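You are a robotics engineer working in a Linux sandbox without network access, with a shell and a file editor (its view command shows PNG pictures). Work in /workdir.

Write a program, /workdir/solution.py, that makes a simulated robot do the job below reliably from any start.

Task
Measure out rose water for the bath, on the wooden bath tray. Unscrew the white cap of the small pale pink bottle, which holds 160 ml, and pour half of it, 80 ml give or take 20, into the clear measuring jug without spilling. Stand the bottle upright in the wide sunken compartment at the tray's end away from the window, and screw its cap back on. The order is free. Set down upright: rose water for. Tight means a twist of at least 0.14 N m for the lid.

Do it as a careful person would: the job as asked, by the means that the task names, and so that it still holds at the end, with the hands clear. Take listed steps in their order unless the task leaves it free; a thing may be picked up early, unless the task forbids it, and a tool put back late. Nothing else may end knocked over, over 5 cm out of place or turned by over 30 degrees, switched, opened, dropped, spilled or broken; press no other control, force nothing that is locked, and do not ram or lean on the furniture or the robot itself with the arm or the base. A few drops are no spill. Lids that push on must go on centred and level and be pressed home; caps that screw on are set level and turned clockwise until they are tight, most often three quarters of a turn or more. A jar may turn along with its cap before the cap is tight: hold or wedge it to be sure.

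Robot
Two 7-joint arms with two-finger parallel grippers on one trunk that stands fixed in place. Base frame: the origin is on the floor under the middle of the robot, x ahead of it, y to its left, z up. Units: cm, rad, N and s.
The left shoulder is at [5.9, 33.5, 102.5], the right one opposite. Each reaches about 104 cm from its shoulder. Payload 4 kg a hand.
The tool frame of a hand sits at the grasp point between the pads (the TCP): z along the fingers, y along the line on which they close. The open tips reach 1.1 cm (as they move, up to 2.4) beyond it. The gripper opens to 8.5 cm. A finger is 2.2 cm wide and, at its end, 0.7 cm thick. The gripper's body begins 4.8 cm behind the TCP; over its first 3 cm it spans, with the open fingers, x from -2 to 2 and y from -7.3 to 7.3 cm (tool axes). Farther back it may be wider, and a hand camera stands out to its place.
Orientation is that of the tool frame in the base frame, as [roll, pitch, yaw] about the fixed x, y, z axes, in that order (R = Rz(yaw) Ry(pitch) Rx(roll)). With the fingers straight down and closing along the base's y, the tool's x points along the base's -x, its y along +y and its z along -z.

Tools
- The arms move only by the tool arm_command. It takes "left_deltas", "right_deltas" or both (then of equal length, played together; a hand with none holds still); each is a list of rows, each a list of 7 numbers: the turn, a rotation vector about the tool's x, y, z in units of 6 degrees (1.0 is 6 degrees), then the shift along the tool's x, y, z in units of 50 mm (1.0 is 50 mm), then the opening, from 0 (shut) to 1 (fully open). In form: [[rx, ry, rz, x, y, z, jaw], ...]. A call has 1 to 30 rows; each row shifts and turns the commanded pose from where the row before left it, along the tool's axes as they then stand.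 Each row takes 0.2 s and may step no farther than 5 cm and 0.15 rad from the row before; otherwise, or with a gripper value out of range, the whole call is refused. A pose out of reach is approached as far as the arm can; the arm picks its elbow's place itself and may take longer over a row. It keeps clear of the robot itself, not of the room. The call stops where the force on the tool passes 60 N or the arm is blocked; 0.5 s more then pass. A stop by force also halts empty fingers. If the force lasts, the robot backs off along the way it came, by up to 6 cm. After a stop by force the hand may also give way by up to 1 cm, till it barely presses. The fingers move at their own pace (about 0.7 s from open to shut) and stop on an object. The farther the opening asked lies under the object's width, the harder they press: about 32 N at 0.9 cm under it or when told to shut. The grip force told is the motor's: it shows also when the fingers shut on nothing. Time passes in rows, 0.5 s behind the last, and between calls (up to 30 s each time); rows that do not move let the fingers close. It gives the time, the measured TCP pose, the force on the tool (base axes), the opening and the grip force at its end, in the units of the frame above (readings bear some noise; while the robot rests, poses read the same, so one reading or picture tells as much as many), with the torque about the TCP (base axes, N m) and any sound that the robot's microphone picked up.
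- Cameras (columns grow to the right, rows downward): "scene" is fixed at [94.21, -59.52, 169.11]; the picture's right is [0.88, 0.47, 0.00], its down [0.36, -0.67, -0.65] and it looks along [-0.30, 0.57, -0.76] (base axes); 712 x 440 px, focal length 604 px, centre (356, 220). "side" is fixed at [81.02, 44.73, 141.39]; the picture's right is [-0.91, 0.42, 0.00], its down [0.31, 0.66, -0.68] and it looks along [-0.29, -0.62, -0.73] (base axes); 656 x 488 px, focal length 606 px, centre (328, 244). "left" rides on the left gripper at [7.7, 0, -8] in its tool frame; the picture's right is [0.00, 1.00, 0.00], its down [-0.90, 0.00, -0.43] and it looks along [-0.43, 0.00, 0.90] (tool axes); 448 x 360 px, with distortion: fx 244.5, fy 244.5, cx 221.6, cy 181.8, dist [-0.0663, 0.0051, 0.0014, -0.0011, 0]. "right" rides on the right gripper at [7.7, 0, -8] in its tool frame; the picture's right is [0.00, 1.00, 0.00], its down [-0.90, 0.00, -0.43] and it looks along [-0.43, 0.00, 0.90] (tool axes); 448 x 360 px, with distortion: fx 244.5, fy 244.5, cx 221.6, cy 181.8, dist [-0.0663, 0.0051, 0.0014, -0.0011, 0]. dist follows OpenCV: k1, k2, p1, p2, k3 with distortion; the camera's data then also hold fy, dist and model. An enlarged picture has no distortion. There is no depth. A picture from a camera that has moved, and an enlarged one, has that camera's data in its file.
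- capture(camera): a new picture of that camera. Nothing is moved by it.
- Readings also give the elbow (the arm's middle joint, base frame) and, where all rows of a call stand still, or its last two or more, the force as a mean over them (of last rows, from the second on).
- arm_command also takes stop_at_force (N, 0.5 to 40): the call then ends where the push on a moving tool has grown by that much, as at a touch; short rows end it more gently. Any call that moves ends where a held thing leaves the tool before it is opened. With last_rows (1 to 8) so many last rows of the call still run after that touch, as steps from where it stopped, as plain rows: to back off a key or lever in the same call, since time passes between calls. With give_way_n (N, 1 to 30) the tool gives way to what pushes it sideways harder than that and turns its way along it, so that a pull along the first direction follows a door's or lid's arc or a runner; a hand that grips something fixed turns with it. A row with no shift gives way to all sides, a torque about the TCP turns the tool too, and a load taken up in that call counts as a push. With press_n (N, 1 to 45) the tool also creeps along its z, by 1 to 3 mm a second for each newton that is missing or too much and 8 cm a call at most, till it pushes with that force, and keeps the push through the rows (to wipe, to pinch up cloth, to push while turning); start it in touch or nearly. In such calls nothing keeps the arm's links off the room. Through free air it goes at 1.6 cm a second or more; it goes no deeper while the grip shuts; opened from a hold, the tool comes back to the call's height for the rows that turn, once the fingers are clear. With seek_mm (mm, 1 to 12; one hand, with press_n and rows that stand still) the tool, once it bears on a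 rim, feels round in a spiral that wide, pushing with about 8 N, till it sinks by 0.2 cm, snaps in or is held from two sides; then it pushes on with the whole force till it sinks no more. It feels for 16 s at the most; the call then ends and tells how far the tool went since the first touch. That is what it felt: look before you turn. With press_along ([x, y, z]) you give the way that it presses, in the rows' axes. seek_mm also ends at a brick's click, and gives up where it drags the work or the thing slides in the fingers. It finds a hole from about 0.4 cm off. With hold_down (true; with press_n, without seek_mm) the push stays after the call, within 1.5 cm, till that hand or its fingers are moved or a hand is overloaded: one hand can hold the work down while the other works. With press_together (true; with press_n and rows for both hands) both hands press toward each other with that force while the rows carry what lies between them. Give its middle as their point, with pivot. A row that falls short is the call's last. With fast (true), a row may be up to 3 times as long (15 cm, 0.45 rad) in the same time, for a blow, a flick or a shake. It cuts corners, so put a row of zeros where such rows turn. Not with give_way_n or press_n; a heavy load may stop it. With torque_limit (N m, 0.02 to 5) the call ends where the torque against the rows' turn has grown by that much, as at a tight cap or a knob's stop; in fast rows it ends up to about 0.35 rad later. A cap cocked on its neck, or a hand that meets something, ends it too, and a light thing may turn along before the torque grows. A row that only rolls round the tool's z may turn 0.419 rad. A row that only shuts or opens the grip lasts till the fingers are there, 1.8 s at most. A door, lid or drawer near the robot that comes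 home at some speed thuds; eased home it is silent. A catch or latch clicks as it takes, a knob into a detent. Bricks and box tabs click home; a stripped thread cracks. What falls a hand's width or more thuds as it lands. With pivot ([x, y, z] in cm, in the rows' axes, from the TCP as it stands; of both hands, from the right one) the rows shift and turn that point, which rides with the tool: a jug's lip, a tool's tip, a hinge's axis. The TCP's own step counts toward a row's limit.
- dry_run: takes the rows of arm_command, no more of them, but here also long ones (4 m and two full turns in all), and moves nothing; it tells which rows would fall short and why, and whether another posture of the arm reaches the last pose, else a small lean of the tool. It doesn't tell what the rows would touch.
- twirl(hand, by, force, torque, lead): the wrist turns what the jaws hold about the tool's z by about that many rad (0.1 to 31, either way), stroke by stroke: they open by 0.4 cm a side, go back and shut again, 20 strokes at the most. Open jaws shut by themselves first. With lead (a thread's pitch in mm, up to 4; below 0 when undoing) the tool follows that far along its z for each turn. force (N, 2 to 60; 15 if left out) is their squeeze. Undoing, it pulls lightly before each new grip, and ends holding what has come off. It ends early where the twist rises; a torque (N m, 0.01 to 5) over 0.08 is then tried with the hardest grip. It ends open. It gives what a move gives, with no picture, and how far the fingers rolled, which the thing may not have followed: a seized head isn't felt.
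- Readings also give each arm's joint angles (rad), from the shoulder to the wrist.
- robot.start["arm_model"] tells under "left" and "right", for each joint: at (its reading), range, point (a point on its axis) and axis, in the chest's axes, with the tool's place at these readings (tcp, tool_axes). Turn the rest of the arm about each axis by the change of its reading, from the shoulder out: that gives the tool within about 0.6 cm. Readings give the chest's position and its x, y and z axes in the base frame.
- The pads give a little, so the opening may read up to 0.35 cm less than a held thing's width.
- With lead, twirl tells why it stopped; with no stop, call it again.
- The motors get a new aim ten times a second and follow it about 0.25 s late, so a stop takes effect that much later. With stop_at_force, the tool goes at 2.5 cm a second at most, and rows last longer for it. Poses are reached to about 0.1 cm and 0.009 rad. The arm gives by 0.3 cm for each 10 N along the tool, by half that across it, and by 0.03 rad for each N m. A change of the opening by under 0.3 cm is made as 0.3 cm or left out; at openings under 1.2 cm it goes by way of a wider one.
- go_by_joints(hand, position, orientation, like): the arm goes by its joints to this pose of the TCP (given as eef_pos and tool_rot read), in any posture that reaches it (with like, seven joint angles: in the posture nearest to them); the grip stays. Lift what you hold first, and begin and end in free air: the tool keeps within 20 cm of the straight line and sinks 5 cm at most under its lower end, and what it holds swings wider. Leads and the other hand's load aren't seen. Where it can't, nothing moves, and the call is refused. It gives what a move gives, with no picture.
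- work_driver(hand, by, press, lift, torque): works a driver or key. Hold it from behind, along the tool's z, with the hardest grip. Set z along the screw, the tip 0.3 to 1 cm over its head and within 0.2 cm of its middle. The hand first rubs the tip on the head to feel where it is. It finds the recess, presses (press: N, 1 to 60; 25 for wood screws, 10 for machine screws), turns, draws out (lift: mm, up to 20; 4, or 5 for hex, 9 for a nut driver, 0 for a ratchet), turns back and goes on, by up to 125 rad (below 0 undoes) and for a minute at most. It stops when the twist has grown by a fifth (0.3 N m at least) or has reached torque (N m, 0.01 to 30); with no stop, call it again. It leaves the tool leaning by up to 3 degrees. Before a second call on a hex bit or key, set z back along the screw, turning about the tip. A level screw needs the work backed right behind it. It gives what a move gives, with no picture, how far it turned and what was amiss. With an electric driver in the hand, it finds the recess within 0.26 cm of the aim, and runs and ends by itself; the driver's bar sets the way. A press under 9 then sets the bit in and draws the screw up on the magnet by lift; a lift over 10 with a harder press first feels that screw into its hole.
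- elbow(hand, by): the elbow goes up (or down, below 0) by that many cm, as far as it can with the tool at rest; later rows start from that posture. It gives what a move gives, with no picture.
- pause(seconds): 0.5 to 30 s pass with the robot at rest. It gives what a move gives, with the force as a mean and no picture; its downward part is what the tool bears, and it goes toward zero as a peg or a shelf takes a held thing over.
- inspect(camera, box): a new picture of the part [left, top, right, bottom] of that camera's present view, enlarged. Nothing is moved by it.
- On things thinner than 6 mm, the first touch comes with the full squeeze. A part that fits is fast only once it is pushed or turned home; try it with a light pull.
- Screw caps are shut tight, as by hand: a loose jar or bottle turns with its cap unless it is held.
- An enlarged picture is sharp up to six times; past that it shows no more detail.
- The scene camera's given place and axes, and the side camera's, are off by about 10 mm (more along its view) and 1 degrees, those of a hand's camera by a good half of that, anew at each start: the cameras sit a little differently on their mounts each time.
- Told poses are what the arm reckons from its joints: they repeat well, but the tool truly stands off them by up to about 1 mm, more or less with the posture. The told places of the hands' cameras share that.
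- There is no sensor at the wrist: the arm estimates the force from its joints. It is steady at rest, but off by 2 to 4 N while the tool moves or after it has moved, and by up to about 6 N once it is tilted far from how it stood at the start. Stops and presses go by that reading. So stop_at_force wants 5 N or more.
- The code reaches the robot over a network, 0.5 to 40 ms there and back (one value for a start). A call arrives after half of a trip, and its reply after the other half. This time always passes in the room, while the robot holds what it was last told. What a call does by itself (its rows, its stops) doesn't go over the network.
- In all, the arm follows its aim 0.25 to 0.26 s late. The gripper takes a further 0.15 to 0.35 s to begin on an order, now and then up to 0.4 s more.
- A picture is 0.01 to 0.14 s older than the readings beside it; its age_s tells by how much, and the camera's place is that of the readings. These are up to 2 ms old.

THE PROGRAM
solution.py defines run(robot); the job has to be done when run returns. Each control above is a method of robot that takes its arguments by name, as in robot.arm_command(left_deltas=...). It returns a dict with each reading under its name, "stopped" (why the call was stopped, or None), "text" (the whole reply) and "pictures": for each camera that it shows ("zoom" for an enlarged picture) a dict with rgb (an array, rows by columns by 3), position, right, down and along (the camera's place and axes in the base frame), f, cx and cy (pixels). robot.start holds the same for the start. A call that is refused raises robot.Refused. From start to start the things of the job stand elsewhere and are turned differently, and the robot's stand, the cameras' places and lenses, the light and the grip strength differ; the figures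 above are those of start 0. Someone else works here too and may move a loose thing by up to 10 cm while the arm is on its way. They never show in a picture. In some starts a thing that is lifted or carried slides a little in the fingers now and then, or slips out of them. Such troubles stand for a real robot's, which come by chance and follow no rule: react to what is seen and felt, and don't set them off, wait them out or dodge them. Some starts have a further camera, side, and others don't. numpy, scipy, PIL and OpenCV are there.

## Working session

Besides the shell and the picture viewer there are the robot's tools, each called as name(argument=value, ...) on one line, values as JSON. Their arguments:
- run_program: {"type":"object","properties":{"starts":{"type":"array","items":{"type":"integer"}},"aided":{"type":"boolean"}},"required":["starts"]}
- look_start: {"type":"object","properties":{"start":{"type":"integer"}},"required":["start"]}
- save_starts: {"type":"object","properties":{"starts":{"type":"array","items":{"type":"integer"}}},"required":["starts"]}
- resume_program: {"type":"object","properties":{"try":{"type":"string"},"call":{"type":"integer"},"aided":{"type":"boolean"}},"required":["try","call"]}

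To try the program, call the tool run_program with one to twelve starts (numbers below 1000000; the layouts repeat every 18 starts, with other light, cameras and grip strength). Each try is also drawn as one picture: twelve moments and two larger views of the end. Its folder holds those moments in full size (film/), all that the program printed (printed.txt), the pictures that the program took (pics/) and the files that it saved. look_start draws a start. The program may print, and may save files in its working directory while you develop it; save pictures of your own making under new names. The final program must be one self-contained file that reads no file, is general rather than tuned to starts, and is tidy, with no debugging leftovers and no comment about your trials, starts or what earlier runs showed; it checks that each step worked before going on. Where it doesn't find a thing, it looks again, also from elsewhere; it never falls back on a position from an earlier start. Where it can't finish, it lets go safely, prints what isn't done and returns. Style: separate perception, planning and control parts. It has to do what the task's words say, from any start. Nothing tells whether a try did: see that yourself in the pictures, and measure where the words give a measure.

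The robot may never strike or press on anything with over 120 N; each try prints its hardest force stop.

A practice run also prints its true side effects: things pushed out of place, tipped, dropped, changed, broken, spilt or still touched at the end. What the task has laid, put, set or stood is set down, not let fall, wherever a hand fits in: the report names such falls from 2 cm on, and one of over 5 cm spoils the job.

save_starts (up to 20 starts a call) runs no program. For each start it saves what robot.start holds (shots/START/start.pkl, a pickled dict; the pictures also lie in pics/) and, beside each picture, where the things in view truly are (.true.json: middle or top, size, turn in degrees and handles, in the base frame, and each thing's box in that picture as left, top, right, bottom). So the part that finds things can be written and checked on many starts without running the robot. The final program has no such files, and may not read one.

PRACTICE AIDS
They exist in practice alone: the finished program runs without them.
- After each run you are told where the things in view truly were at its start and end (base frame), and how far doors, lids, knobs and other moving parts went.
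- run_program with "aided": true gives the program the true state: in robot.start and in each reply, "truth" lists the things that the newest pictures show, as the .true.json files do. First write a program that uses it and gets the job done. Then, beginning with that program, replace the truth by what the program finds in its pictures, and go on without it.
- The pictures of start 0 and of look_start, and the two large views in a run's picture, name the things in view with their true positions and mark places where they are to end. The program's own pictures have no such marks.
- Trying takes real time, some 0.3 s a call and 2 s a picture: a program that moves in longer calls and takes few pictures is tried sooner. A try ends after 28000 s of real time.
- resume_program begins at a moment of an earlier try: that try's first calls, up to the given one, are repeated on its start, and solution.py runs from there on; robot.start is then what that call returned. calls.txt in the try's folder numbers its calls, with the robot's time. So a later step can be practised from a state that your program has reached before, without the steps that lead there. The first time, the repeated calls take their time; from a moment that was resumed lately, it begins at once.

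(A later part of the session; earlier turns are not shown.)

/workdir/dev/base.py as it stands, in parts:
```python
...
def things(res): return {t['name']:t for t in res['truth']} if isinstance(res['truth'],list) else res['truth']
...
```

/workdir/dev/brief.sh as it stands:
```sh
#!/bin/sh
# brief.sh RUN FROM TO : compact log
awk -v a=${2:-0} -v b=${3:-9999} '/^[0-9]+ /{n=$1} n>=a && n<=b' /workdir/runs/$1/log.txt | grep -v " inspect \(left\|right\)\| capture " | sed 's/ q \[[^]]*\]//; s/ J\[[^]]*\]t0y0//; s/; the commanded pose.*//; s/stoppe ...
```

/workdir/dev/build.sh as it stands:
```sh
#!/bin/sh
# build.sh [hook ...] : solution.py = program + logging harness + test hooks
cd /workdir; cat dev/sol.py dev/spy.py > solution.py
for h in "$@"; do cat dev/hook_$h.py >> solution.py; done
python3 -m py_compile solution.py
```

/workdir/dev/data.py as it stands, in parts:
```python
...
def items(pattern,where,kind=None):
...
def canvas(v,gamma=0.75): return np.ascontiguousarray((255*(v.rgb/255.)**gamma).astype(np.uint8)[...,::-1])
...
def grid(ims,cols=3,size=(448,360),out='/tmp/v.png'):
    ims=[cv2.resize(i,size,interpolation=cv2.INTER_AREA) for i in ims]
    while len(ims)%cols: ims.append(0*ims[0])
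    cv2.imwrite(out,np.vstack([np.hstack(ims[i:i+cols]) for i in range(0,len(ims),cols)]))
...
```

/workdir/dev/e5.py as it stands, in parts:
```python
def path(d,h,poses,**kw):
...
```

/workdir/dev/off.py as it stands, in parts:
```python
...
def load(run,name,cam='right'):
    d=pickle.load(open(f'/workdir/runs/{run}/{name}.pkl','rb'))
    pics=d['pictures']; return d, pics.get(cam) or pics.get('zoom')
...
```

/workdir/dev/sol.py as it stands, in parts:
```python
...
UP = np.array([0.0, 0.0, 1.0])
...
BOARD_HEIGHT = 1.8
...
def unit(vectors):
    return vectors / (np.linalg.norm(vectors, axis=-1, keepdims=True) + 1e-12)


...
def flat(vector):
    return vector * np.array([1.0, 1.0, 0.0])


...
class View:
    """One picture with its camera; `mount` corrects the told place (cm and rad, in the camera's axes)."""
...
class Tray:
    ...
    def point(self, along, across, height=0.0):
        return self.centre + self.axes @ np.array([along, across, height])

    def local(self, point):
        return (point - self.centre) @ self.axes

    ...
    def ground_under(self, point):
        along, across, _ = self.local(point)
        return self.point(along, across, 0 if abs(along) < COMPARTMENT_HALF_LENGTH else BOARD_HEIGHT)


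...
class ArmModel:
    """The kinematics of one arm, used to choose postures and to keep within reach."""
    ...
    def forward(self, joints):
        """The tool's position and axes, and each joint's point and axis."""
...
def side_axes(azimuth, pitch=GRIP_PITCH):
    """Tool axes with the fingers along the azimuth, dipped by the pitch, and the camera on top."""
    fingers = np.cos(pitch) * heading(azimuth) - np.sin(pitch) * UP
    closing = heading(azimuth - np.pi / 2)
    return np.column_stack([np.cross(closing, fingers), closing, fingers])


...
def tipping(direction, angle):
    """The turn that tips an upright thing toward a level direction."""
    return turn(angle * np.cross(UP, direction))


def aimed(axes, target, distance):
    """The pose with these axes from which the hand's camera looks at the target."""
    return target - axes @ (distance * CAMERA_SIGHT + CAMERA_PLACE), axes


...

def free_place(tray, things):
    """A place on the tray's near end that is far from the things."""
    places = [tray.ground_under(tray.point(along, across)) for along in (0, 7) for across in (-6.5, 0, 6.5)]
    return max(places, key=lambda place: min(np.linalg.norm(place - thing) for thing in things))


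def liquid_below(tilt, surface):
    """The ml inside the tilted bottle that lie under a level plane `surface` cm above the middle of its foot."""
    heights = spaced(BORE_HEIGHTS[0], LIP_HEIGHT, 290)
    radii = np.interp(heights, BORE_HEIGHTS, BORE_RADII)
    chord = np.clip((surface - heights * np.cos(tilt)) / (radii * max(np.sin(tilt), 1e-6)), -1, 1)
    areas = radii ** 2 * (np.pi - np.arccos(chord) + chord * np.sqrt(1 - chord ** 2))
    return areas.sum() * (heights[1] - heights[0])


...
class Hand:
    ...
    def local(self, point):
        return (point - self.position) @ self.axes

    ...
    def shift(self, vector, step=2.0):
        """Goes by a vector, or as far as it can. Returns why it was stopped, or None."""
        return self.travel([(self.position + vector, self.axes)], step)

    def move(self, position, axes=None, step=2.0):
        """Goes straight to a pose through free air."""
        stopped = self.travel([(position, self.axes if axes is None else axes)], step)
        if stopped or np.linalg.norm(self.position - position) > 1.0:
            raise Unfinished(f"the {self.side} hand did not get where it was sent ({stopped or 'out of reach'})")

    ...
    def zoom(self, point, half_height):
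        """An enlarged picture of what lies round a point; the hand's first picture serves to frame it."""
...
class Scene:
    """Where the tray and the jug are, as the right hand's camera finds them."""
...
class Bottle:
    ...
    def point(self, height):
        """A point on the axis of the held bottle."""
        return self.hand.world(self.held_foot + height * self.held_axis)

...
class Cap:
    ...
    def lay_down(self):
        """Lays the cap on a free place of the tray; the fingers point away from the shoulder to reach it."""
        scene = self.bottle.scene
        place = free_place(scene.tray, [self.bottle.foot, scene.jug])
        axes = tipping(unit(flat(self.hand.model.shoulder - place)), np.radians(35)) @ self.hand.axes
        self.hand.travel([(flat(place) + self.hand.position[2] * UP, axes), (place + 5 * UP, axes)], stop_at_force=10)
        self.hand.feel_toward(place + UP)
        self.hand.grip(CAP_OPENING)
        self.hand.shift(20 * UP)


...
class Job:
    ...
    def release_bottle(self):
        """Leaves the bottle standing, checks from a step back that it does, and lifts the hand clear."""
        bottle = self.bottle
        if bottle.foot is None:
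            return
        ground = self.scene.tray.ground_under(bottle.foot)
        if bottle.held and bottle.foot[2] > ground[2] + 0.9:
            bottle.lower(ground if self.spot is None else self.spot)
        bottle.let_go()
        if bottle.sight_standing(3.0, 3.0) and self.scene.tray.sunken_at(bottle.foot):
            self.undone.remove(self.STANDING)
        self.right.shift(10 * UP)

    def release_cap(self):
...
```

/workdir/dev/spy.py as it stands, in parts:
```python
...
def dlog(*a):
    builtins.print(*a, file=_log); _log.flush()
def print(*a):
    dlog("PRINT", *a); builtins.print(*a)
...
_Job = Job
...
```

```bash
cd /workdir; dev/brief.sh 017_start30 51 84 200 | sed 's/ F \[[^]]*\]//; s/measure_out>//; s/ L\[.*//' | grep -v "swing>swing"; echo; dev/brief.sh 017_start25 52 64 200 | sed 's/ F \[[^]]*\]//; s/measure_out>//; s/ L\[.*//'
```

```text
51 t109.8 tip>move right [67.76, -3.02, 64.81] w 4.59  B[67.8, -3.0, 64.4]t0y-163
52 t112.6 pour>swing left [72.77, 15.78, 94.37] w 2.75  B[67.8, -3.0, 64.4]t0y-163
53 t113.5 pour>lift_to>bring right [67.87, -2.91, 66.71] w 4.59  B[67.9, -2.9, 66.3]t0y-164
    search RING [68.02 -2.83 71.99] off [0.22 0.19 0.02] score 0.72  0.3s
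55 t117.3 pour>lift_to>bring right [67.77, -2.99, 81.0] w 4.59  B[67.7, -3.0, 80.0]t3y-165
56 t119.6 pour right [82.8, -7.68, 80.0] w 4.59  B[82.7, -7.7, 79.0]t3y-175
    search RING [83.13 -7.64 84.14] off [ 0.12 -0.04 -1.14] score 0.53  0.3s
58 t122.2 pour>bring right [67.39, -3.11, 82.2] w 4.59  B[67.2, -3.2, 80.7]t3y-165
59 t125.7 pour>set_down>lower>bring right [67.49, -3.23, 69.53] w 4.59  B[67.4, -3.3, 68.0]t4y-165
    search RING [66.98 -3.49 73.69] off [-0.86 -0.34  0.02] score 0.72  0.3s
61 t126.8 pour>set_down>lower>bring right [68.32, -2.83, 69.72] w 4.59  B[68.2, -2.9, 68.2]t4y-165
62 t131.8 pour>set_down>lower>feel_toward right [68.31, -2.81, 66.01] w 4.59  B[68.2, -2.9, 64.5]t3y-165
    search RING [67.88 -3.14 70.18] off [ 0.18 -0.1   0.  ] score 0.74  0.2s
64 t133.2 pour>set_down>grip>stay right [68.26, -2.83, 66.01] w 6.63  B[68.4, -2.7, 64.4]t0y-165
65 t134.5 pour>set_down>stay right [68.27, -2.83, 66.01] w 6.63  B[68.4, -2.7, 64.4]t0y-165
    search RING [68.55 -2.66 70.01] off [ 0.67  0.48 -0.02] score 0.72  0.3s
67 t135.8 pour>set_down>close>move right [68.47, -2.69, 64.71] w 6.63  B[68.4, -2.7, 64.4]t0y-165
68 t137.4 pour>set_down>close>grip>stay right [68.53, -2.66, 64.7] w 4.59  B[68.4, -2.7, 64.4]t0y-165
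    search RING [68.51 -2.69 70.11] off [-0.04 -0.03  0.08] score 0.67  0.2s
70 t138.4 pour>swing left [72.76, 15.79, 94.38] w 2.75  B[68.4, -2.7, 64.4]t0y-165
71 t139.3 pour>lift_to>bring right [68.58, -2.75, 66.62] w 4.59  B[68.5, -2.8, 66.3]t1y-165
    search RING [68.54 -2.79 72.03] off [ 0.03 -0.06  0.  ] score 0.69  0.2s
73 t143.1 pour>lift_to>bring right [68.61, -2.56, 80.83] w 4.59  B[68.5, -2.6, 80.5]t0y-165
74 t145.4 pour right [82.94, -7.57, 79.75] w 4.59  B[82.9, -7.6, 79.5]t0y-175
    search RING [83.02 -7.61 85.13] off [ 0.13  0.04 -0.03] score 0.62  0.3s
    search JUG [79.47  1.7  60.07] off [-0.34  0.9   0.9 ] score 0.63  0.2s
77 t152.4 pour>tip_out right [82.8, -7.7, 74.68] w 4.59  B[82.8, -8.0, 74.7]t86y-161
78 t157.9 pour>tip_out right [82.81, -7.71, 74.66] w 4.59  B[82.8, -8.0, 74.6]t86y-161
79 t163.2 pour>tip_out right [82.75, -7.6, 79.93] w 4.59  B[82.7, -7.6, 79.6]t0y-175
    search RING [82.65 -7.6  85.37] off [-0.24  0.07  0.06] score 0.65  0.2s
81 t165.7 pour>bring right [67.88, -3.07, 80.88] w 4.59  B[67.8, -3.1, 80.6]t1y-165
82 t169.2 pour>set_down>lower>bring right [67.97, -3.07, 68.44] w 4.59  B[67.9, -3.1, 68.1]t0y-165
    search RING [67.96 -3.06 73.84] off [ 0.14  0.02 -0.04] score 0.70  0.3s
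84 t170.3 pour>set_down>lower>bring right [67.79, -3.13, 68.37] w 4.59  B[67.7, -3.2, 68.1]t0y-165

52 t112.5 pour>swing left [72.75, 20.83, 94.3] w 2.76  B[67.7, 1.0, 64.4]t0y15
53 t113.4 pour>lift_to>bring right [67.76, 0.86, 66.8] w 4.6  B[67.9, 1.0, 66.3]t0y15
    search RING [67.85  1.03 72.06] off [ 0.21  0.03 -0.03] score 0.68  0.3s
55 t117.3 pour>lift_to>bring right [67.86, 0.84, 80.84] w 4.6  B[68.0, 1.0, 80.4]t0y15
56 t119.4 pour right [82.69, -2.62, 79.86] w 4.6  B[82.7, -2.6, 78.8]t1y5
    search RING [82.6  -2.53 84.55] off [-0.19  0.01 -0.57] score 0.59  0.2s
    search JUG [80.77  6.59 59.78] off [1.03 0.73 0.76] score 0.64  0.2s
59 t126.3 pour>tip_out right [82.65, -1.92, 74.78] w 4.6  B[83.1, -3.3, 74.7]t86y22
60 t131.8 pour>tip_out right [82.61, -2.05, 74.67] w 4.6  B[83.1, -3.5, 74.6]t87y22
61 t137.2 pour>tip_out right [82.82, -2.71, 80.42] w 4.6  B[82.7, -2.7, 78.8]t1y5
    search RING [82.81 -2.63 84.57] off [ 0.07 -0.05 -0.54] score 0.60  0.3s
63 t139.7 pour>bring right [67.65, 0.82, 82.01] w 4.6  B[67.6, 0.8, 80.4]t1y15
64 t143.2 pour>set_down>lower>bring right [67.76, 0.88, 69.64] w 4.6  B[67.7, 0.9, 68.1]t1y15
```

```bash
cd /workdir; cat > dev/hook_moved.py <<'EOF'

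_survey = Scene.survey
def _s(self):
    foot = _survey(self)
    along, across, _ = self.tray.local(foot)
    stale = self.tray.point(7 if along > 11 else 14.5, -7.5 if across > -6 else -4, BOARD_HEIGHT)
    dlog("HOOK moved", foot - stale)
    return stale
Scene.survey = _s
EOF
cat > dev/hook_peek.py <<'EOF'

_do = _Job.do
def _peek(self):
    _do(self)
    jug = self.scene.jug
    self.right.move(*aimed(side_axes(np.radians(25), np.radians(-12)), jug + 3 * UP, 36))
    self.right.zoom(jug + 5 * UP, 8.0)
_Job.do = _peek
EOF
dev/build.sh moved bail
```

```text
(no output)
```

run_program(starts=[32,33,45], aided=true)

```text
start 32: the program ran to its end; ended at 236 s after 101 calls; force stops 0; side effects: none; picture: runs/018_start32/film.png
truly, at the start (base frame, cm): rose water bottle middle [70.6, 0.0, 66.2], turned -52.0 degrees; measuring jug middle [76.2, 11.0, 64.6], turned 0.0 degrees; bath tray's end compartment top [63.0, 6.0, 57.0], turned -90.0 degrees; lid middle [70.6, 0.0, 73.1], turned -52.0 degrees
truly, at the end (base frame, cm): rose water bottle middle [62.5, 5.8, 64.4], turned -47.0 degrees; measuring jug middle [76.2, 11.0, 64.6], turned 0.0 degrees; bath tray's end compartment top [63.0, 6.0, 57.0], turned -90.0 degrees; lid middle [71.7, -1.4, 59.6], turned -103.0 degrees; strawberry middle [87.4, 2.6, 60.3], turned 70.0 degrees; cheese slice middle [89.5, -1.2, 60.6], turned -78.0 degrees; cheese slice middle [89.5, -1.1, 60.2], turned -83.0 degrees; bunch of grapes middle [88.8, 6.7, 60.9], turned -80.0 degrees; snack plate middle [89.8, 3.8, 59.8], turned -90.0 degrees; strawberry middle [92.0, 3.6, 60.3], turned -78.0 degrees; chocolate bar middle [95.5, 2.7, 60.4], turned -101.0 degrees; bath tray middle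 [94.4, 6.0, 58.0], turned -90.0 degrees; orange slice middle [104.6, 7.5, 73.3], turned -97.0 degrees; make-up cloth middle [101.5, -13.6, 64.7], its own corners [[96.0, -14.0, 59.4], [107.5, -14.1, 60.3], [106.5, -13.4, 59.1], [95.0, -12.8, 59.7]], 12% lying open; crumpled wrapper middle [97.8, 13.6, 59.9], turned -80.0 degrees; wine glass middle [106.2, 7.6, 69.7], turned -90.0 degrees
truly, parts that move: wire book rest turns from 0 (shut) to 35 (open) degrees: -0 at the start, -0 to -0 on the way, -0 at the end
Trouble: HOOK bail
Not done: screwing the cap on tight

start 33: the program ran to its end; ended at 233 s after 101 calls; force stops 0; side effects: none; picture: runs/018_start33/film.png
truly, at the start (base frame, cm): rose water bottle middle [75.6, -6.6, 66.2], turned -64.0 degrees; measuring jug middle [81.2, 6.0, 64.6], turned 0.0 degrees; bath tray's end compartment top [68.0, 1.0, 57.0], turned -90.0 degrees; lid middle [75.8, -6.7, 73.2], turned -64.0 degrees
truly, at the end (base frame, cm): rose water bottle middle [67.7, 0.8, 64.4], turned -65.0 degrees; measuring jug middle [81.2, 6.0, 64.6], turned 0.0 degrees; bath tray's end compartment top [68.0, 1.0, 57.0], turned -90.0 degrees; lid middle [76.8, -6.3, 59.6], turned -139.0 degrees; strawberry middle [92.4, -2.4, 60.3], turned 70.0 degrees; cheese slice middle [94.5, -6.3, 60.6], turned -78.0 degrees; cheese slice middle [94.5, -6.1, 60.2], turned -83.0 degrees; bunch of grapes middle [93.8, 1.7, 60.9], turned -80.0 degrees; snack plate middle [94.8, -1.2, 59.8], turned -90.0 degrees; strawberry middle [97.0, -1.4, 60.3], turned -78.0 degrees; chocolate bar middle [100.5, -2.3, 60.4], turned -101.0 degrees; orange slice middle [109.6, 2.5, 73.3], turned -97.0 degrees; bath tray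 middle [99.4, 1.0, 58.0], turned -90.0 degrees; wine glass middle [111.2, 2.6, 69.7], turned -90.0 degrees; lime slice middle [111.3, 2.6, 72.1], turned -95.0 degrees; make-up cloth middle [106.5, -18.6, 64.7], its own corners [[101.0, -19.0, 59.4], [112.5, -19.1, 60.3], [111.5, -18.4, 59.1], [100.0, -17.8, 59.7]], 12% lying open
truly, parts that move: wire book rest turns from 0 (shut) to 35 (open) degrees: -0 at the start, -0 to -0 on the way, -0 at the end
Trouble: HOOK bail
Not done: screwing the cap on tight

start 45: the program ran to its end; ended at 233 s after 101 calls; force stops 0; side effects: none; picture: runs/018_start45/film.png
truly, at the start (base frame, cm): rose water bottle middle [85.6, -10.2, 66.2], turned -80.0 degrees; measuring jug middle [86.2, 1.0, 64.6], turned 0.0 degrees; bath tray's end compartment top [73.0, -4.0, 57.0], turned -90.0 degrees; lid middle [85.6, -10.2, 73.1], turned -80.0 degrees
truly, at the end (base frame, cm): rose water bottle middle [72.7, 0.5, 64.4], turned -81.0 degrees; measuring jug middle [86.2, 1.0, 64.6], turned 0.0 degrees; bath tray's end compartment top [73.0, -4.0, 57.0], turned -90.0 degrees; lid middle [82.5, -11.7, 59.6], turned -146.0 degrees; strawberry middle [97.4, -7.4, 60.3], turned 70.0 degrees; cheese slice middle [99.5, -11.3, 60.6], turned -78.0 degrees; cheese slice middle [99.5, -11.1, 60.2], turned -83.0 degrees; bunch of grapes middle [98.8, -3.3, 60.9], turned -80.0 degrees; snack plate middle [99.8, -6.2, 59.8], turned -90.0 degrees; strawberry middle [102.0, -6.4, 60.3], turned -78.0 degrees; chocolate bar middle [105.5, -7.3, 60.4], turned -101.0 degrees; orange slice middle [114.6, -2.5, 73.3], turned -97.0 degrees; bath tray middle [104.4, -4.0, 58.0], turned -90.0 degrees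; wine glass middle [116.2, -2.4, 69.7], turned -90.0 degrees; lime slice middle [116.3, -2.4, 72.1], turned -95.0 degrees; make-up cloth middle [111.5, -23.6, 64.7], its own corners [[106.0, -24.0, 59.4], [117.5, -24.1, 60.3], [116.5, -23.4, 59.1], [105.0, -22.8, 59.7]], 12% lying open
truly, parts that move: wire book rest turns from 0 (shut) to 35 (open) degrees: -0 at the start, -0 to -0 on the way, -0 at the end
Trouble: HOOK bail
Not done: screwing the cap on tight
```

```bash
cd /workdir; python3 dev/events.py '018_*'; for s in 32 33 45; do dev/brief.sh 018_start$s 10 16 170 | sed 's/ F \[[^]]*\]//; s/ L\[.*//' | grep -v "swing>swing"; done; dev/brief.sh 018_start45 90 110 220 | sed 's/ B\[[^]]*\]//'; grep -n "mount\|search" runs/018_start33/log.txt | head -5; python3 - <<'EOF'
import pickle
d=pickle.load(open('/workdir/runs/018_start33/p000.pkl','rb'))
for t in d['truth']:
    if t['name'] in ('lid','rose water bottle'): print(t)
EOF
```

```text
018_start32 101 calls ml ['162', '79'] rolled ['-5.4']
      12 CAP 0.30 REJECTED
      PRINT Trouble: HOOK bail
      PRINT Not done: screwing the cap on tight
018_start33 101 calls ml ['161', '79'] rolled ['-5.0']
      12 CAP 0.27 REJECTED
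      PRINT Trouble: HOOK bail
      PRINT Not done: screwing the cap on tight
018_start45 101 calls ml ['162', '87'] rolled ['-4.8']
      PRINT Trouble: HOOK bail
      PRINT Not done: screwing the cap on tight
    mount [ 0.16  0.36 -0.37] [-0.    0.12 -0.21]
    search TRAY [63.09  5.97 56.75  0.  ] off [-0.47  0.02  1.06 -0.  ] score 0.53  1.7s
    search JUG [74.77 10.79 58.74] off [-0.33  4.8   0.19] score 0.58  0.8s
    search CAP_AFAR [70.62  0.1  73.76] off [-2.48 -5.89  1.01] score 0.62  0.9s
HOOK moved [-6.99  1.6   0.11]
11 t41.3 take>approach>move right [67.24, -7.38, 67.66] w 6.64  B[70.6, 0.0, 66.2]t1y-52
    search CAP [79.69 -3.71 73.05] off [ 2.08 -2.2  -0.6 ] score 0.30 REJECTED 0.4s
13 t42.4 take>find_anew>let_go>grip>stay right [67.25, -7.35, 67.67] w 6.64  B[70.6, 0.0, 66.2]t1y-52
14 t43.1 take>find_anew>let_go>shift right [67.2, -7.49, 67.69] w 6.64  B[70.6, 0.0, 66.2]t1y-52
15 t45.2 take>find_anew>find_things>move right [54.49, -5.25, 74.55] w 6.64  B[70.6, 0.0, 66.2]t1y-52
    mount [ 0.08 -0.22  0.35] [0.27 0.08 0.02]
    search TRAY [68.02  1.01 56.88  0.  ] off [-0.94  0.02 -0.22  0.  ] score 0.51  1.7s
    search JUG [79.81  5.88 58.99] off [-0.21  4.82  0.31] score 0.60  0.9s
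    search CAP_AFAR [75.8  -6.58 73.69] off [-2.22 -7.63  0.82] score 0.50  0.9s
HOOK moved [-6.73 -3.65 -0.08]
11 t42.1 take>approach>move right [72.2, -8.82, 67.84] w 6.64  B[75.6, -6.6, 66.2]t2y-64
    search CAP [82.58 -7.51 73.59] off [ 0.05 -4.58 -0.19] score 0.27 REJECTED 0.4s
13 t43.2 take>find_anew>let_go>grip>stay right [72.18, -8.8, 67.89] w 6.64  B[75.6, -6.6, 66.2]t2y-64
14 t44.0 take>find_anew>let_go>shift right [72.09, -8.87, 67.88] w 6.64  B[75.6, -6.6, 66.2]t2y-64
15 t46.1 take>find_anew>find_things>move right [59.6, -10.26, 74.77] w 6.64  B[75.6, -6.6, 66.2]t2y-64
    mount [-0.17 -0.07  1.04] [-0.47 -0.9  -0.85]
    search TRAY [73.27 -4.32 56.66  0.02] off [ 0.47 -0.9  -1.    0.06] score 0.52  1.5s
    search JUG [84.71  0.7  58.86] off [-0.56  4.75  0.41] score 0.52  0.8s
    search CAP_AFAR [ 85.71 -10.2   74.03] off [ 2.45 -6.1   1.38] score 0.57  0.9s
HOOK moved [ 5.36 -2.04  0.48]
11 t41.9 take>approach>move right [69.97, -14.06, 67.5] w 6.65  B[85.6, -10.2, 66.2]t0y-80
    search CAP [86.3  -9.87 73.87] off [ 5.94 -1.71  0.31] score 0.66  0.3s
13 t43.0 take>find_anew>let_go>grip>stay right [69.95, -14.02, 67.56] w 6.65  B[85.6, -10.2, 66.2]t0y-80
14 t43.7 take>find_anew>let_go>shift right [69.94, -14.02, 67.55] w 6.65  B[85.6, -10.2, 66.2]t0y-80
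15 t45.2 take>find_anew>find_things>move right [65.12, -15.9, 74.48] w 6.65  B[85.6, -10.2, 66.2]t0y-80
90 t197.1 tip>move right [72.67, 0.85, 64.87] w 4.68 F [-1.0, -1.2, -0.2] t2y-82 L[78.1, 14.9, 92.9]t30y-174 
91 t200.3 screw_on>swing left [65.72, 11.72, 88.35] w 2.76 F [1.0, -0.4, -2.1] t2y-82 L[65.8, 11.7, 86.8]t2y-161 
    search RING [72.75  0.59 70.28] off [-0.01 -0.09  0.06] score 0.65  0.3s
93 t201.3 tip>move right [72.9, 0.69, 64.73] w 4.68 F [-1.7, -1.7, -0.4] t0y-82 L[65.8, 11.7, 86.8]t2y-161 
PRINT Trouble: HOOK bail
94 t202.5 release_bottle>let_go>grip>stay right [72.95, 0.66, 64.81] w 6.6 F [-1.3, -1.4, 0.6] t0y-81 L[65.8, 11.7, 86.8]t2y-161 
95 t204.4 release_bottle>let_go>shift right [62.68, -5.24, 64.82] w 6.6 F [0.1, -1.2, 0.5] t0y-81 L[65.8, 11.7, 86.8]t2y-161 
    search RING [73.65  0.84 69.99] off [0.29 0.56 0.33] score 0.57  0.4s
97 t206.3 release_bottle>shift right [62.62, -5.23, 74.77] w 6.6 F [-1.9, -0.8, 0.5] t0y-81 L[65.8, 11.7, 86.8]t2y-161 
98 t227.6 release_cap>lay_down left [80.45, -10.63, 63.93] w 2.76 F [0.8, 0.3, 3.0] t4y-82 L[81.2, -11.1, 62.7]t37y-155 
99 t229.6 release_cap>lay_down>feel_toward left [80.61, -10.85, 63.7] w 2.76 F [-0.4, 0.0, -2.9] t3y-81 L[81.4, -11.3, 62.5]t36y-155 ["stop 7 (left hand): the force on the tool changed by as much as wa
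100 t230.9 release_cap>lay_down>grip>stay left [80.6, -10.84, 63.69] w 4.85 F [-0.8, 0.0, -3.7] t3y-81 L[82.5, -11.7, 59.6]t0y-146 
101 t233.4 release_cap>lay_down>shift left [80.61, -10.72, 83.7] w 4.85 F [-0.1, 0.5, -3.1] t0y-81 L[82.5, -11.7, 59.6]t0y-146 
PRINT Not done: screwing the cap on tight
1:    search TRAY_AFAR [68.95  0.98 57.09  0.  ] off [2.95 0.98 0.09 0.  ] score 0.57  1.6s
12:    mount [ 0.08 -0.22  0.35] [0.27 0.08 0.02]
13:    search TRAY [68.02  1.01 56.88  0.  ] off [-0.94  0.02 -0.22  0.  ] score 0.51  1.7s
14:    search JUG [79.81  5.88 58.99] off [-0.21  4.82  0.31] score 0.60  0.9s
15:    search CAP_AFAR [75.8  -6.58 73.69] off [-2.22 -7.63  0.82] score 0.50  0.9s
{'name': 'rose water bottle', 'centre': [75.6, -6.6, 66.2], 'size': [4.8, 4.8, 14.8], 'yaw': -64.0, 'tilt': 2, 'foot_top_z': [58.7, 73.7]}
{'name': 'lid', 'centre': [75.8, -6.7, 73.2], 'size': [2.8, 2.8, 1.6], 'yaw': -64.0, 'tilt': 2, 'foot_top_z': [72.3, 74.0]}
```

```bash
cd /workdir; python3 - <<'EOF'
p='dev/sol.py'; s=open(p).read()
old=s[s.index("def free_place("):s.index("def liquid_below(")]
new='''def free_place(tray, things, shoulder):
    """A place on the tray's near end where a hand that leans toward the shoulder stays far from the things."""
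    def room(place):
        hand = place + np.array([[0], [4], [10]]) * unit(flat(shoulder - place))
        return min((np.linalg.norm(flat(hand - thing), axis=1) - [3, 7, 7]).min() for thing in things)

    places = [tray.ground_under(tray.point(along, across)) for along in (0, 7) for across in (-6.5, 0, 6.5)]
    return max(places, key=room)


'''
s=s.replace(old,new)
s=s.replace('''        scene = self.bottle.scene
        place = free_place(scene.tray, [self.bottle.foot, scene.jug])
        axes = tipping(unit(flat(self.hand.model.shoulder - place)), np.radians(35)) @ self.hand.axes
''','''        scene, shoulder = self.bottle.scene, self.hand.model.shoulder
        place = free_place(scene.tray, [self.bottle.foot, scene.jug], shoulder)
        axes = tipping(unit(flat(shoulder - place)), np.radians(35)) @ self.hand.axes
''')
s=s.replace("        self.right.shift(10 * UP)\n","        self.right.shift(np.array([-3.0, -16.0, 16.0]))\n")
open(p,'w').write(s)
EOF
dev/build.sh bail peek
```

```text
(no output)
```

run_program(starts=[45,34,35], aided=true)

```text
start 45: the program ran to its end; ended at 198 s after 89 calls; force stops 0; side effects: none; picture: runs/019_start45/film.png
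truly, at the start (base frame, cm): rose water bottle middle [85.6, -10.2, 66.2], turned -80.0 degrees; measuring jug middle [86.2, 1.0, 64.6], turned 0.0 degrees; bath tray's end compartment top [73.0, -4.0, 57.0], turned -90.0 degrees; lid middle [85.6, -10.2, 73.1], turned -80.0 degrees
truly, at the end (base frame, cm): rose water bottle middle [72.1, 0.0, 64.4], turned -80.0 degrees; measuring jug middle [86.2, 1.0, 64.6], turned 0.0 degrees; bath tray's end compartment top [73.0, -4.0, 57.0], turned -90.0 degrees; lid middle [75.6, -11.8, 57.8], turned -161.0 degrees; strawberry middle [97.4, -7.4, 60.3], turned 70.0 degrees; cheese slice middle [99.5, -11.3, 60.6], turned -78.0 degrees; cheese slice middle [99.5, -11.1, 60.2], turned -83.0 degrees; bunch of grapes middle [98.8, -3.3, 60.9], turned -80.0 degrees; snack plate middle [99.8, -6.2, 59.8], turned -90.0 degrees; strawberry middle [102.0, -6.4, 60.3], turned -78.0 degrees; chocolate bar middle [105.5, -7.3, 60.4], turned -101.0 degrees; bath tray middle [104.4, -4.0, 58.0], turned -90.0 degrees; crumpled wrapper middle [107.8, 3.6, 59.9], turned -80.0 degrees; orange slice middle [114.6, -2.5, 73.3], turned -97.0 degrees; make-up cloth middle [111.5, -23.6, 64.7], its own corners [[106.0, -24.0, 59.4], [117.5, -24.1, 60.3], [116.5, -23.4, 59.1], [105.0, -22.8, 59.7]], 12% lying open; crumpled tissue middle [110.4, -0.9, 60.4], turned -20.0 degrees
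truly, parts that move: wire book rest turns from 0 (shut) to 35 (open) degrees: -0 at the start, -0 to -0 on the way, -0 at the end
Trouble: HOOK bail
Not done: screwing the cap on tight

start 34: the program crashed; ended at 196 s after 88 calls; force stops 0; side effects: none; picture: runs/019_start34/film.png
truly, at the start (base frame, cm): rose water bottle middle [72.2, -1.4, 66.2], turned 106.0 degrees; measuring jug middle [76.2, 11.0, 64.6], turned 0.0 degrees; bath tray's end compartment top [63.0, 6.0, 57.0], turned -90.0 degrees; lid middle [72.2, -1.4, 73.1], turned 106.0 degrees
truly, at the end (base frame, cm): rose water bottle middle [62.5, 5.6, 64.4], turned 105.0 degrees; measuring jug middle [76.2, 11.0, 64.6], turned 0.0 degrees; bath tray's end compartment top [63.0, 6.0, 57.0], turned -90.0 degrees; lid middle [64.8, 12.0, 57.8], turned 55.0 degrees; bunch of grapes middle [88.8, 6.7, 60.9], turned -80.0 degrees; strawberry middle [87.4, 2.6, 60.3], turned 70.0 degrees; snack plate middle [89.8, 3.8, 59.8], turned -90.0 degrees; cheese slice middle [89.5, -1.3, 60.6], turned -78.0 degrees; cheese slice middle [89.5, -1.1, 60.2], turned -83.0 degrees; strawberry middle [92.0, 3.6, 60.3], turned -78.0 degrees; chocolate bar middle [95.5, 2.7, 60.4], turned -101.0 degrees; crumpled wrapper middle [97.8, 13.6, 59.9], turned -80.0 degrees; bath tray middle [94.4, 6.0, 58.0], turned -90.0 degrees; crumpled tissue middle [100.4, 9.1, 60.4], turned -20.0 degrees; orange slice middle [104.6, 7.5, 73.3], turned -97.0 degrees; wine glass middle [106.2, 7.6, 69.7], turned -90.0 degrees
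truly, parts that move: wire book rest turns from 0 (shut) to 35 (open) degrees: -0 at the start, -0 to -0 on the way, -0 at the end
Trouble: HOOK bail
Not done: screwing the cap on tight
Traceback (most recent call last):
  File "solution.py", line 1296, in run
    try: _run(Spy(robot))
         ~~~~^^^^^^^^^^^^
  File "solution.py", line 1235, in run
    Job(robot).do()
    ~~~~~~~~~~~~~^^
  File "solution.py", line 1307, in _peek
    self.right.move(*aimed(side_axes(np.radians(25), np.radians(-12)), jug + 3 * UP, 36))
    ~~~~~~~~~~~~~~~^^^^^^^^^^^^^^^^^^^^^^^^^^^^^^^^^^^^^^^^^^^^^^^^^^^^^^^^^^^^^^^^^^^^^^
  File "solution.py", line 708, in move
    raise Unfinished(f"the {self.side} hand did not get where it was sent ({stopped or 'out of reach'})")
<run_path>.Unfinished: the right hand did not get where it was sent (stopped in row 5 (right hand): the arm was blocked (upper arm on something outside); the commanded pose is now the measured one)

start 35: the program ran to its end; ended at 205 s after 111 calls; force stops 0; side effects: none; picture: runs/019_start35/film.png
truly, at the start (base frame, cm): rose water bottle middle [76.8, -11.5, 66.2], turned 59.0 degrees; measuring jug middle [81.2, 1.0, 64.6], turned 0.0 degrees; bath tray's end compartment top [68.0, -4.0, 57.0], turned -90.0 degrees; lid middle [76.8, -11.5, 73.1], turned 59.0 degrees
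truly, at the end (base frame, cm): rose water bottle middle [67.7, -3.3, 64.4], turned 56.0 degrees; measuring jug middle [81.2, 1.0, 64.6], turned 0.0 degrees; bath tray's end compartment top [68.0, -4.0, 57.0], turned -90.0 degrees; lid middle [69.4, 2.3, 57.8], turned 1.0 degrees; bunch of grapes middle [93.8, -3.3, 60.9], turned -80.0 degrees; strawberry middle [92.4, -7.4, 60.3], turned 70.0 degrees; snack plate middle [94.8, -6.2, 59.8], turned -90.0 degrees; cheese slice middle [94.5, -11.3, 60.6], turned -78.0 degrees; cheese slice middle [94.5, -11.1, 60.2], turned -83.0 degrees; strawberry middle [97.0, -6.4, 60.3], turned -78.0 degrees; chocolate bar middle [100.5, -7.3, 60.4], turned -101.0 degrees; crumpled wrapper middle [102.8, 3.6, 59.9], turned -80.0 degrees; bath tray middle [99.4, -4.0, 58.0], turned -90.0 degrees; crumpled tissue middle [105.4, -0.9, 60.4], turned -20.0 degrees; orange slice middle [109.6, -2.5, 73.3], turned -97.0 degrees; wine glass middle [111.2, -2.4, 69.7], turned -90.0 degrees
truly, parts that move: wire book rest turns from 0 (shut) to 35 (open) degrees: -0 at the start, -0 to -0 on the way, -0 at the end
Trouble: HOOK bail
Not done: screwing the cap on tight
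```

```bash
cd /workdir; python3 dev/events.py '019_*'; for s in 45 34 35; do grep "release_cap\|release_bottle>shift" runs/019_start$s/log.txt | sed 's/ F \[[^]]*\]//; s/ q \[[^]]*\]//; s/ J\[.*//' | cut -c1-200; done; python3 - <<'EOF'
import sys; sys.path.insert(0,'/workdir/dev')
from data import *
ims=[]
for s in (45,35):
    f=sorted(glob.glob(f'/workdir/runs/019_start{s}/p[0-9][0-9][0-9].pkl'))[-1]; d=pickle.load(open(f,'rb'))
    ims.append(canvas(View(d['pictures']['zoom']),0.6))
print(ims[0].shape)
grid(ims,2,(720,580))
EOF
```

```text
83 t168.1 release_bottle>shift right [59.77, -21.4, 80.31] w 6.6  B[72.1, 0.0, 64.4]t0y-80 L[65.5, 11.6, 86.6]t4y-160
84 t188.8 release_cap>lay_down left [73.93, -10.61, 61.26] w 2.71  B[72.1, 0.0, 64.4]t0y-80 L[74.6, -11.0, 60.2]t39y-154
85 t191.7 release_cap>lay_down>feel_toward left [73.92, -10.74, 59.88] w 2.71  B[72.1, 0.0, 64.4]t0y-80 L[74.6, -11.2, 58.9]t39y-154
86 t193.0 release_cap>lay_down>grip>stay left [73.9, -10.65, 59.88] w 4.8  B[72.1, 0.0, 64.4]t0y-80 L[75.6, -11.8, 57.8]t0y-161
87 t195.5 release_cap>lay_down>shift left [73.82, -10.7, 79.83] w 4.8  B[72.1, 0.0, 64.4]t0y-80 L[75.6, -11.8, 57.8]t0y-161
83 t172.4 release_bottle>shift right [49.16, -16.2, 80.79] w 6.65  B[62.5, 5.6, 64.4]t0y105 L[55.5, 16.7, 86.8]t0y56
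84 t186.8 release_cap>lay_down left [62.94, 12.58, 61.95] w 2.71  B[62.5, 5.6, 64.4]t0y105 L[63.6, 12.4, 60.8]t35y59
85 t190.6 release_cap>lay_down>feel_toward left [63.02, 12.51, 59.62] w 2.71  B[62.5, 5.6, 64.4]t0y105 L[63.7, 12.3, 58.5]t35y59
86 t191.7 release_cap>lay_down>grip>stay left [63.02, 12.51, 59.62] w 4.8  B[62.5, 5.6, 64.4]t0y105 L[64.8, 12.0, 57.8]t0y55
87 t194.4 release_cap>lay_down>shift left [63.0, 12.56, 79.6] w 4.8  B[62.5, 5.6, 64.4]t0y105 L[64.8, 12.0, 57.8]t0y55
105 t180.7 release_bottle>shift right [54.54, -25.08, 80.64] w 6.63  B[67.7, -3.3, 64.4]t0y56 L[60.7, 8.1, 87.0]t0y-24
106 t195.3 release_cap>lay_down left [67.9, 2.46, 61.71] w 2.67  B[67.7, -3.3, 64.4]t0y56 L[68.1, 2.4, 61.1]t35y-24
107 t198.4 release_cap>lay_down>feel_toward left [68.0, 2.42, 59.92] w 2.67  B[67.7, -3.3, 64.4]t0y56 L[68.2, 2.3, 59.3]t35y-24
108 t199.7 release_cap>lay_down>grip>stay left [68.02, 2.42, 59.97] w 4.75  B[67.7, -3.3, 64.4]t0y56 L[69.4, 2.3, 57.8]t0y1
109 t202.2 release_cap>lay_down>shift left [68.0, 2.4, 79.87] w 4.75  B[67.7, -3.3, 64.4]t0y56 L[69.4, 2.3, 57.8]t0y1
(358, 448, 3)Traceback (most recent call last):
  File "/workdir/dev/events.py", line 12, in <module>
    if 'left the tool' in l or 'heard' in l or 'out of reach' in l or 'blocked' in l: out.append(f'{n} {l.split()[2][-28:]} '+l[l.index("['" if "['" in l else '["'):].strip()[:75])
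                                                                                                                                ~~~~~~~^^^^^^^^^^^^^^^^^^^^^^^^^^^^^
ValueError: substring not found
```

View /tmp/v.png

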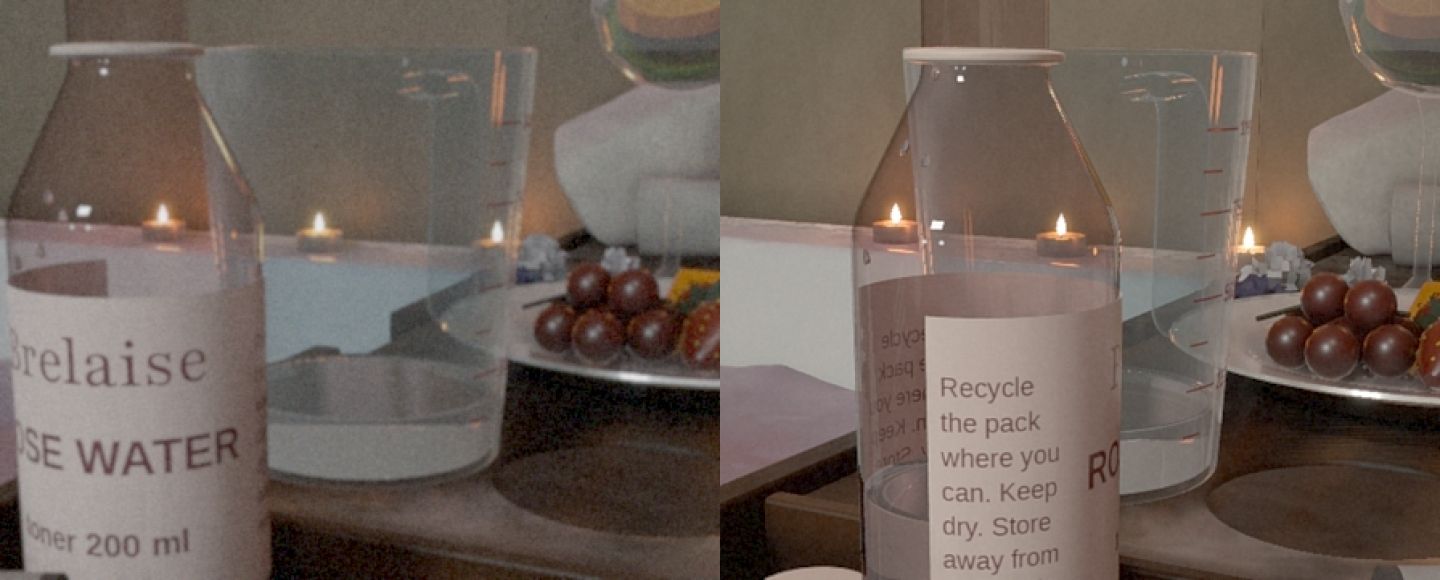

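```bash
cd /workdir; sed -i "s/if 'left the tool' in l or 'heard' in l or 'out of reach' in l or 'blocked' in l:/if l[0].isdigit() and ('left the tool' in l or 'heard' in l or 'out of reach' in l or 'blocked' in l):/" dev/events.py; python3 dev/events.py '019_*'; awk 'length>120{print FILENAME": "FNR": "length}' dev/sol.py; python3 -m pyflakes dev/sol.py 2>&1 | head
```

```text
019_start34 88 calls ml ['162', '83'] rolled ['-5.4']
      52 measure_out>pour>swing cap slide 1.7>1.3 tilt 29
      PRINT Trouble: HOOK bail
      PRINT Not done: screwing the cap on tight
      88 move ['the right upper arm leant on something, up to 57 N', 'hardest press of ba
019_start35 111 calls ml ['162', '78'] rolled ['-4.8']
      53 re_out>pour>lift_to>bring slide [-0.  0. -2.] tilt 0>1
      64 re_out>pour>lift_to>bring slide [ 0.1 -0.  -2. ] tilt 0>0
      99 screw_on>swing cap slide 1.3>1.0 tilt 0
      PRINT Trouble: HOOK bail
      106 release_cap>lay_down cap slide 1.0>0.6 tilt 35
      PRINT Not done: screwing the cap on tight
019_start45 89 calls ml ['163', '82'] rolled ['-4.8']
      47 unscrew>take_off>twirl cap slide 1.8>1.3 tilt 4
      PRINT Trouble: HOOK bail
      PRINT Not done: screwing the cap on tight
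dev/sol.py: 411: 122
dev/sol.py: 430: 121
dev/sol.py: 450: 121
python3.13: No module named pyflakes
```

```bash
cd /workdir; grep -h "^88 " runs/019_start34/log.txt | cut -c1-700; grep -l "leant\|hardest press" runs/01[3-9]_*/log.txt; cat runs/01[3-9]_*/log.txt | grep -o "\[['\"].*" | sed 's/[-0-9.]\+/N/g' | cut -c1-150 | sort | uniq -c | sort -rn | head -20; python3 - <<'EOF'
import re,glob,numpy as np
# range of the right arm's joints per step over recent runs
import collections
Q=collections.defaultdict(list)
for f in glob.glob('/workdir/runs/01[7]_*/log.txt'):
    for l in open(f):
        m=re.match(r'\d+ t[\d.]+ (\S+) right .* q \[([^]]*)\]',l)
        if m: Q[m[1].split('>')[0]+'>'+m[1].split('>')[-1]].append([float(x) for x in m[2].split()])
np.set_printoptions(precision=2,suppress=True,linewidth=200)
for k,v in Q.items(): v=np.array(v); print(k.ljust(32),v.min(0),v.max(0))
EOF
```

```text
88 t195.9 move right [51.12, -12.62, 77.1] w 6.65 F [1.5, -3.8, -1.2] q [-0.36  1.88 -0.54  2.29  0.88 -1.84  1.16]  B[62.5, 5.6, 64.4]t0y105 L[64.8, 12.0, 57.8]t0y55 J[76.2, 11.0, 64.6]t0y0 ['the right upper arm leant on something, up to 57 N', 'hardest press of base, trunk or arm so far: 55 N', 'stops so far: 1', 'stopped in row 5 (right hand): the arm was blocked (upper arm on something outside); the commanded pose is now the measured one']
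runs/019_start34/log.txt
     85 ["stopped in row N (right hand): the force on the tool changed by as much as was asked; the commanded pose now lies on the row's line, as far along as
     36 ["stopped in row N (left hand): the force on the tool changed by as much as was asked; the commanded pose now lies on the row's line, as far along as 
     35 ['fingers rolled: N', 'strokes: N', 'stopped: it has come off its thread and is still held']
     29 ['fingers rolled: N', 'strokes: N', 'stopped: the twist at the wrist rose to the torque asked for']
     10 ['the left tool went since the first touch: [N, N, N]', 'stopped in row N (left hand): it sank and bears again, or is held from two sides; the command
      1 ['the right upper arm leant on something, up to N N', 'hardest press of base, trunk or arm so far: N N', 'stops so far: N', 'stopped in row N (right h
      1 ['heard: thud, thud']
      1 ['heard: thud']
      1 ['fingers rolled: N', 'strokes: N']
survey>swing                     [-0.04  0.84 -0.45  0.7  -0.97 -1.68 -1.14] [0.64 1.35 0.02 2.26 1.18 1.08 1.56]
take>move                        [-0.01  1.56 -0.12  1.11  0.21 -1.7  -0.11] [ 0.32  1.65 -0.02  1.84  0.53 -1.06  0.16]
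take>stay                        [ 0.09  1.59 -0.12  1.12  0.21 -1.34 -0.11] [ 0.31  1.65 -0.06  1.48  0.48 -1.06  0.09]
stand_at>bring                   [ 0.09  1.55 -0.24  1.16  0.02 -1.58 -0.1 ] [ 0.47  1.6  -0.07  1.72  0.48 -1.06  0.25]
stand_at>feel_toward             [ 0.2   1.59 -0.23  1.29  0.04 -1.57  0.03] [ 0.48  1.66 -0.12  1.63  0.34 -1.17  0.23]
stand_at>stay                    [ 0.2   1.58 -0.23  1.25  0.04 -1.58  0.03] [ 0.48  1.67 -0.12  1.63  0.34 -1.16  0.23]
stand_at>move                    [ 0.2   1.63 -0.23  1.25  0.04 -1.58  0.03] [ 0.48  1.67 -0.12  1.63  0.34 -1.17  0.23]
tip>move                         [ 0.24  1.65 -0.23  1.35  0.03 -1.58  0.15] [ 0.48  1.67 -0.16  1.63  0.27 -1.29  0.23]
measure_out>bring                [ 0.21  1.23 -0.28  1.38 -0.06 -1.59  0.16] [ 0.48  1.63 -0.17  1.98  0.26 -1.23  0.27]
measure_out>pour                 [ 0.17  1.32 -0.26  1.26 -0.11 -1.2   0.11] [ 0.36  1.39 -0.17  1.54  0.14 -0.94  0.28]
measure_out>tip_out              [ 0.18  1.32 -0.25  1.09 -0.54 -1.23  0.1 ] [ 0.76  1.6   0.41  1.55  0.14 -0.93  1.41]
measure_out>feel_toward          [ 0.25  1.62 -0.22  1.35  0.03 -1.58  0.15] [ 0.48  1.66 -0.16  1.64  0.26 -1.3   0.22]
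measure_out>stay                 [ 0.25  1.62 -0.22  1.35  0.03 -1.58  0.15] [ 0.49  1.67 -0.16  1.64  0.26 -1.29  0.22]
measure_out>move                 [ 0.25  1.65 -0.22  1.35  0.03 -1.58  0.15] [ 0.48  1.66 -0.16  1.63  0.26 -1.29  0.22]
release_bottle>stay              [ 0.26  1.64 -0.22  1.35  0.03 -1.58  0.15] [ 0.48  1.66 -0.16  1.63  0.26 -1.29  0.22]
release_bottle>shift             [ 0.2   1.44 -0.25  1.73  0.   -1.99  0.21] [ 0.5   1.75 -0.1   2.18  0.33 -1.66  0.3 ]
```

```bash
cd /workdir; python3 - <<'EOF'
import sys,re; sys.path.insert(0,'/workdir/dev')
from data import *
for run in ['019_start34','019_start35','019_start45','017_start22']:
    st=pickle.load(open(f'runs/{run}/p000.pkl','rb')); M=ArmModel(st,'right')
    rows=[]
    for l in open(f'runs/{run}/log.txt'):
        m=re.match(r'(\d+) t[\d.]+ (\S+) right (\[.*?\]).* q \[([^]]*)\]',l)
        if m:
            q=np.array([float(x) for x in m[4].split()]); P=M.forward(q)[2]
            rows.append((P[3][2],m[1],m[2][-30:],P[3],P[5],m[3]))
    print(run)
    for r in sorted(rows,key=lambda r:r[0])[:3]+rows[-2:]: print('   ',r[1],r[2],'elbow',r[3],'wrist',r[4],r[5])
EOF
python3 - <<'EOF'
from PIL import Image
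import glob
fs=sorted(glob.glob('/workdir/runs/019_start34/film/*'))
print(fs[-4:])
EOF
```

```text
019_start34
    88 move elbow [ 43.39 -47.76  89.99] wrist [ 23.71 -26.77  77.29] [51.12, -12.62, 77.1]
    81 release_bottle>let_go>shift elbow [ 42.82 -14.01  95.11] wrist [ 25.76 -15.41  68.73] [52.2, -0.22, 64.78]
    35 nd_at>set_down>close>grip>stay elbow [ 43.42 -14.17  98.45] wrist [35.91 -9.64 68.25] [62.65, 6.03, 64.69]
    83 release_bottle>shift elbow [ 44.85 -48.72  98.57] wrist [ 22.53 -31.42  84.74] [49.16, -16.2, 80.79]
    88 move elbow [ 43.39 -47.76  89.99] wrist [ 23.71 -26.77  77.29] [51.12, -12.62, 77.1]
019_start35
    110 move elbow [ 40.61 -41.37  80.07] wrist [ 29.17 -22.78  57.43] [56.53, -9.99, 64.11]
    103 release_bottle>let_go>shift elbow [ 46.68 -24.88  95.47] wrist [ 30.72 -24.6   68.38] [57.56, -9.05, 64.63]
    101 tip>move elbow [ 46.64 -22.75  98.85] wrist [ 41.04 -18.39  68.21] [67.83, -3.13, 64.51]
    105 release_bottle>shift elbow [ 42.76 -52.29 109.32] wrist [ 28.01 -40.36  84.24] [54.54, -25.08, 80.64]
    110 move elbow [ 40.61 -41.37  80.07] wrist [ 29.17 -22.78  57.43] [56.53, -9.99, 64.11]
019_start45
    88 move elbow [ 43.61 -37.03  84.05] wrist [ 34.47 -23.05  57.4 ] [61.62, -10.17, 64.11]
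    81 release_bottle>let_go>shift elbow [ 46.57 -22.81  97.98] wrist [ 36.39 -20.38  68.32] [62.85, -5.41, 64.4]
    76 tip>move elbow [ 45.88 -20.4   97.99] wrist [ 45.71 -14.56  67.09] [72.66, 0.76, 64.47]
    83 release_bottle>shift elbow [ 46.55 -38.06 112.49] wrist [ 32.96 -36.87  84.15] [59.77, -21.4, 80.31]
    88 move elbow [ 43.61 -37.03  84.05] wrist [ 34.47 -23.05  57.4 ] [61.62, -10.17, 64.11]
017_start22
    91 release_bottle>let_go>shift elbow [ 42.62 -13.62  95.12] wrist [ 25.7  -15.44  68.68] [52.25, -0.07, 65.02]
    73 >pour>set_down>close>grip>stay elbow [ 43.25 -13.76  98.88] wrist [36.11 -9.42 68.57] [62.78, 6.0, 64.95]
    29 _at>set_down>lower>feel_toward elbow [ 43.44 -14.13  98.88] wrist [35.93 -9.6  68.69] [62.82, 5.93, 64.99]
    91 release_bottle>let_go>shift elbow [ 42.62 -13.62  95.12] wrist [ 25.7  -15.44  68.68] [52.25, -0.07, 65.02]
    93 release_bottle>shift elbow [ 43.53 -14.09 104.79] wrist [ 25.69 -15.42  78.93] [52.3, -0.11, 75.03]
['/workdir/runs/019_start34/film/08_131s.png', '/workdir/runs/019_start34/film/09_141s.png', '/workdir/runs/019_start34/film/10_165s.png', '/workdir/runs/019_start34/film/11_196s.png']
```

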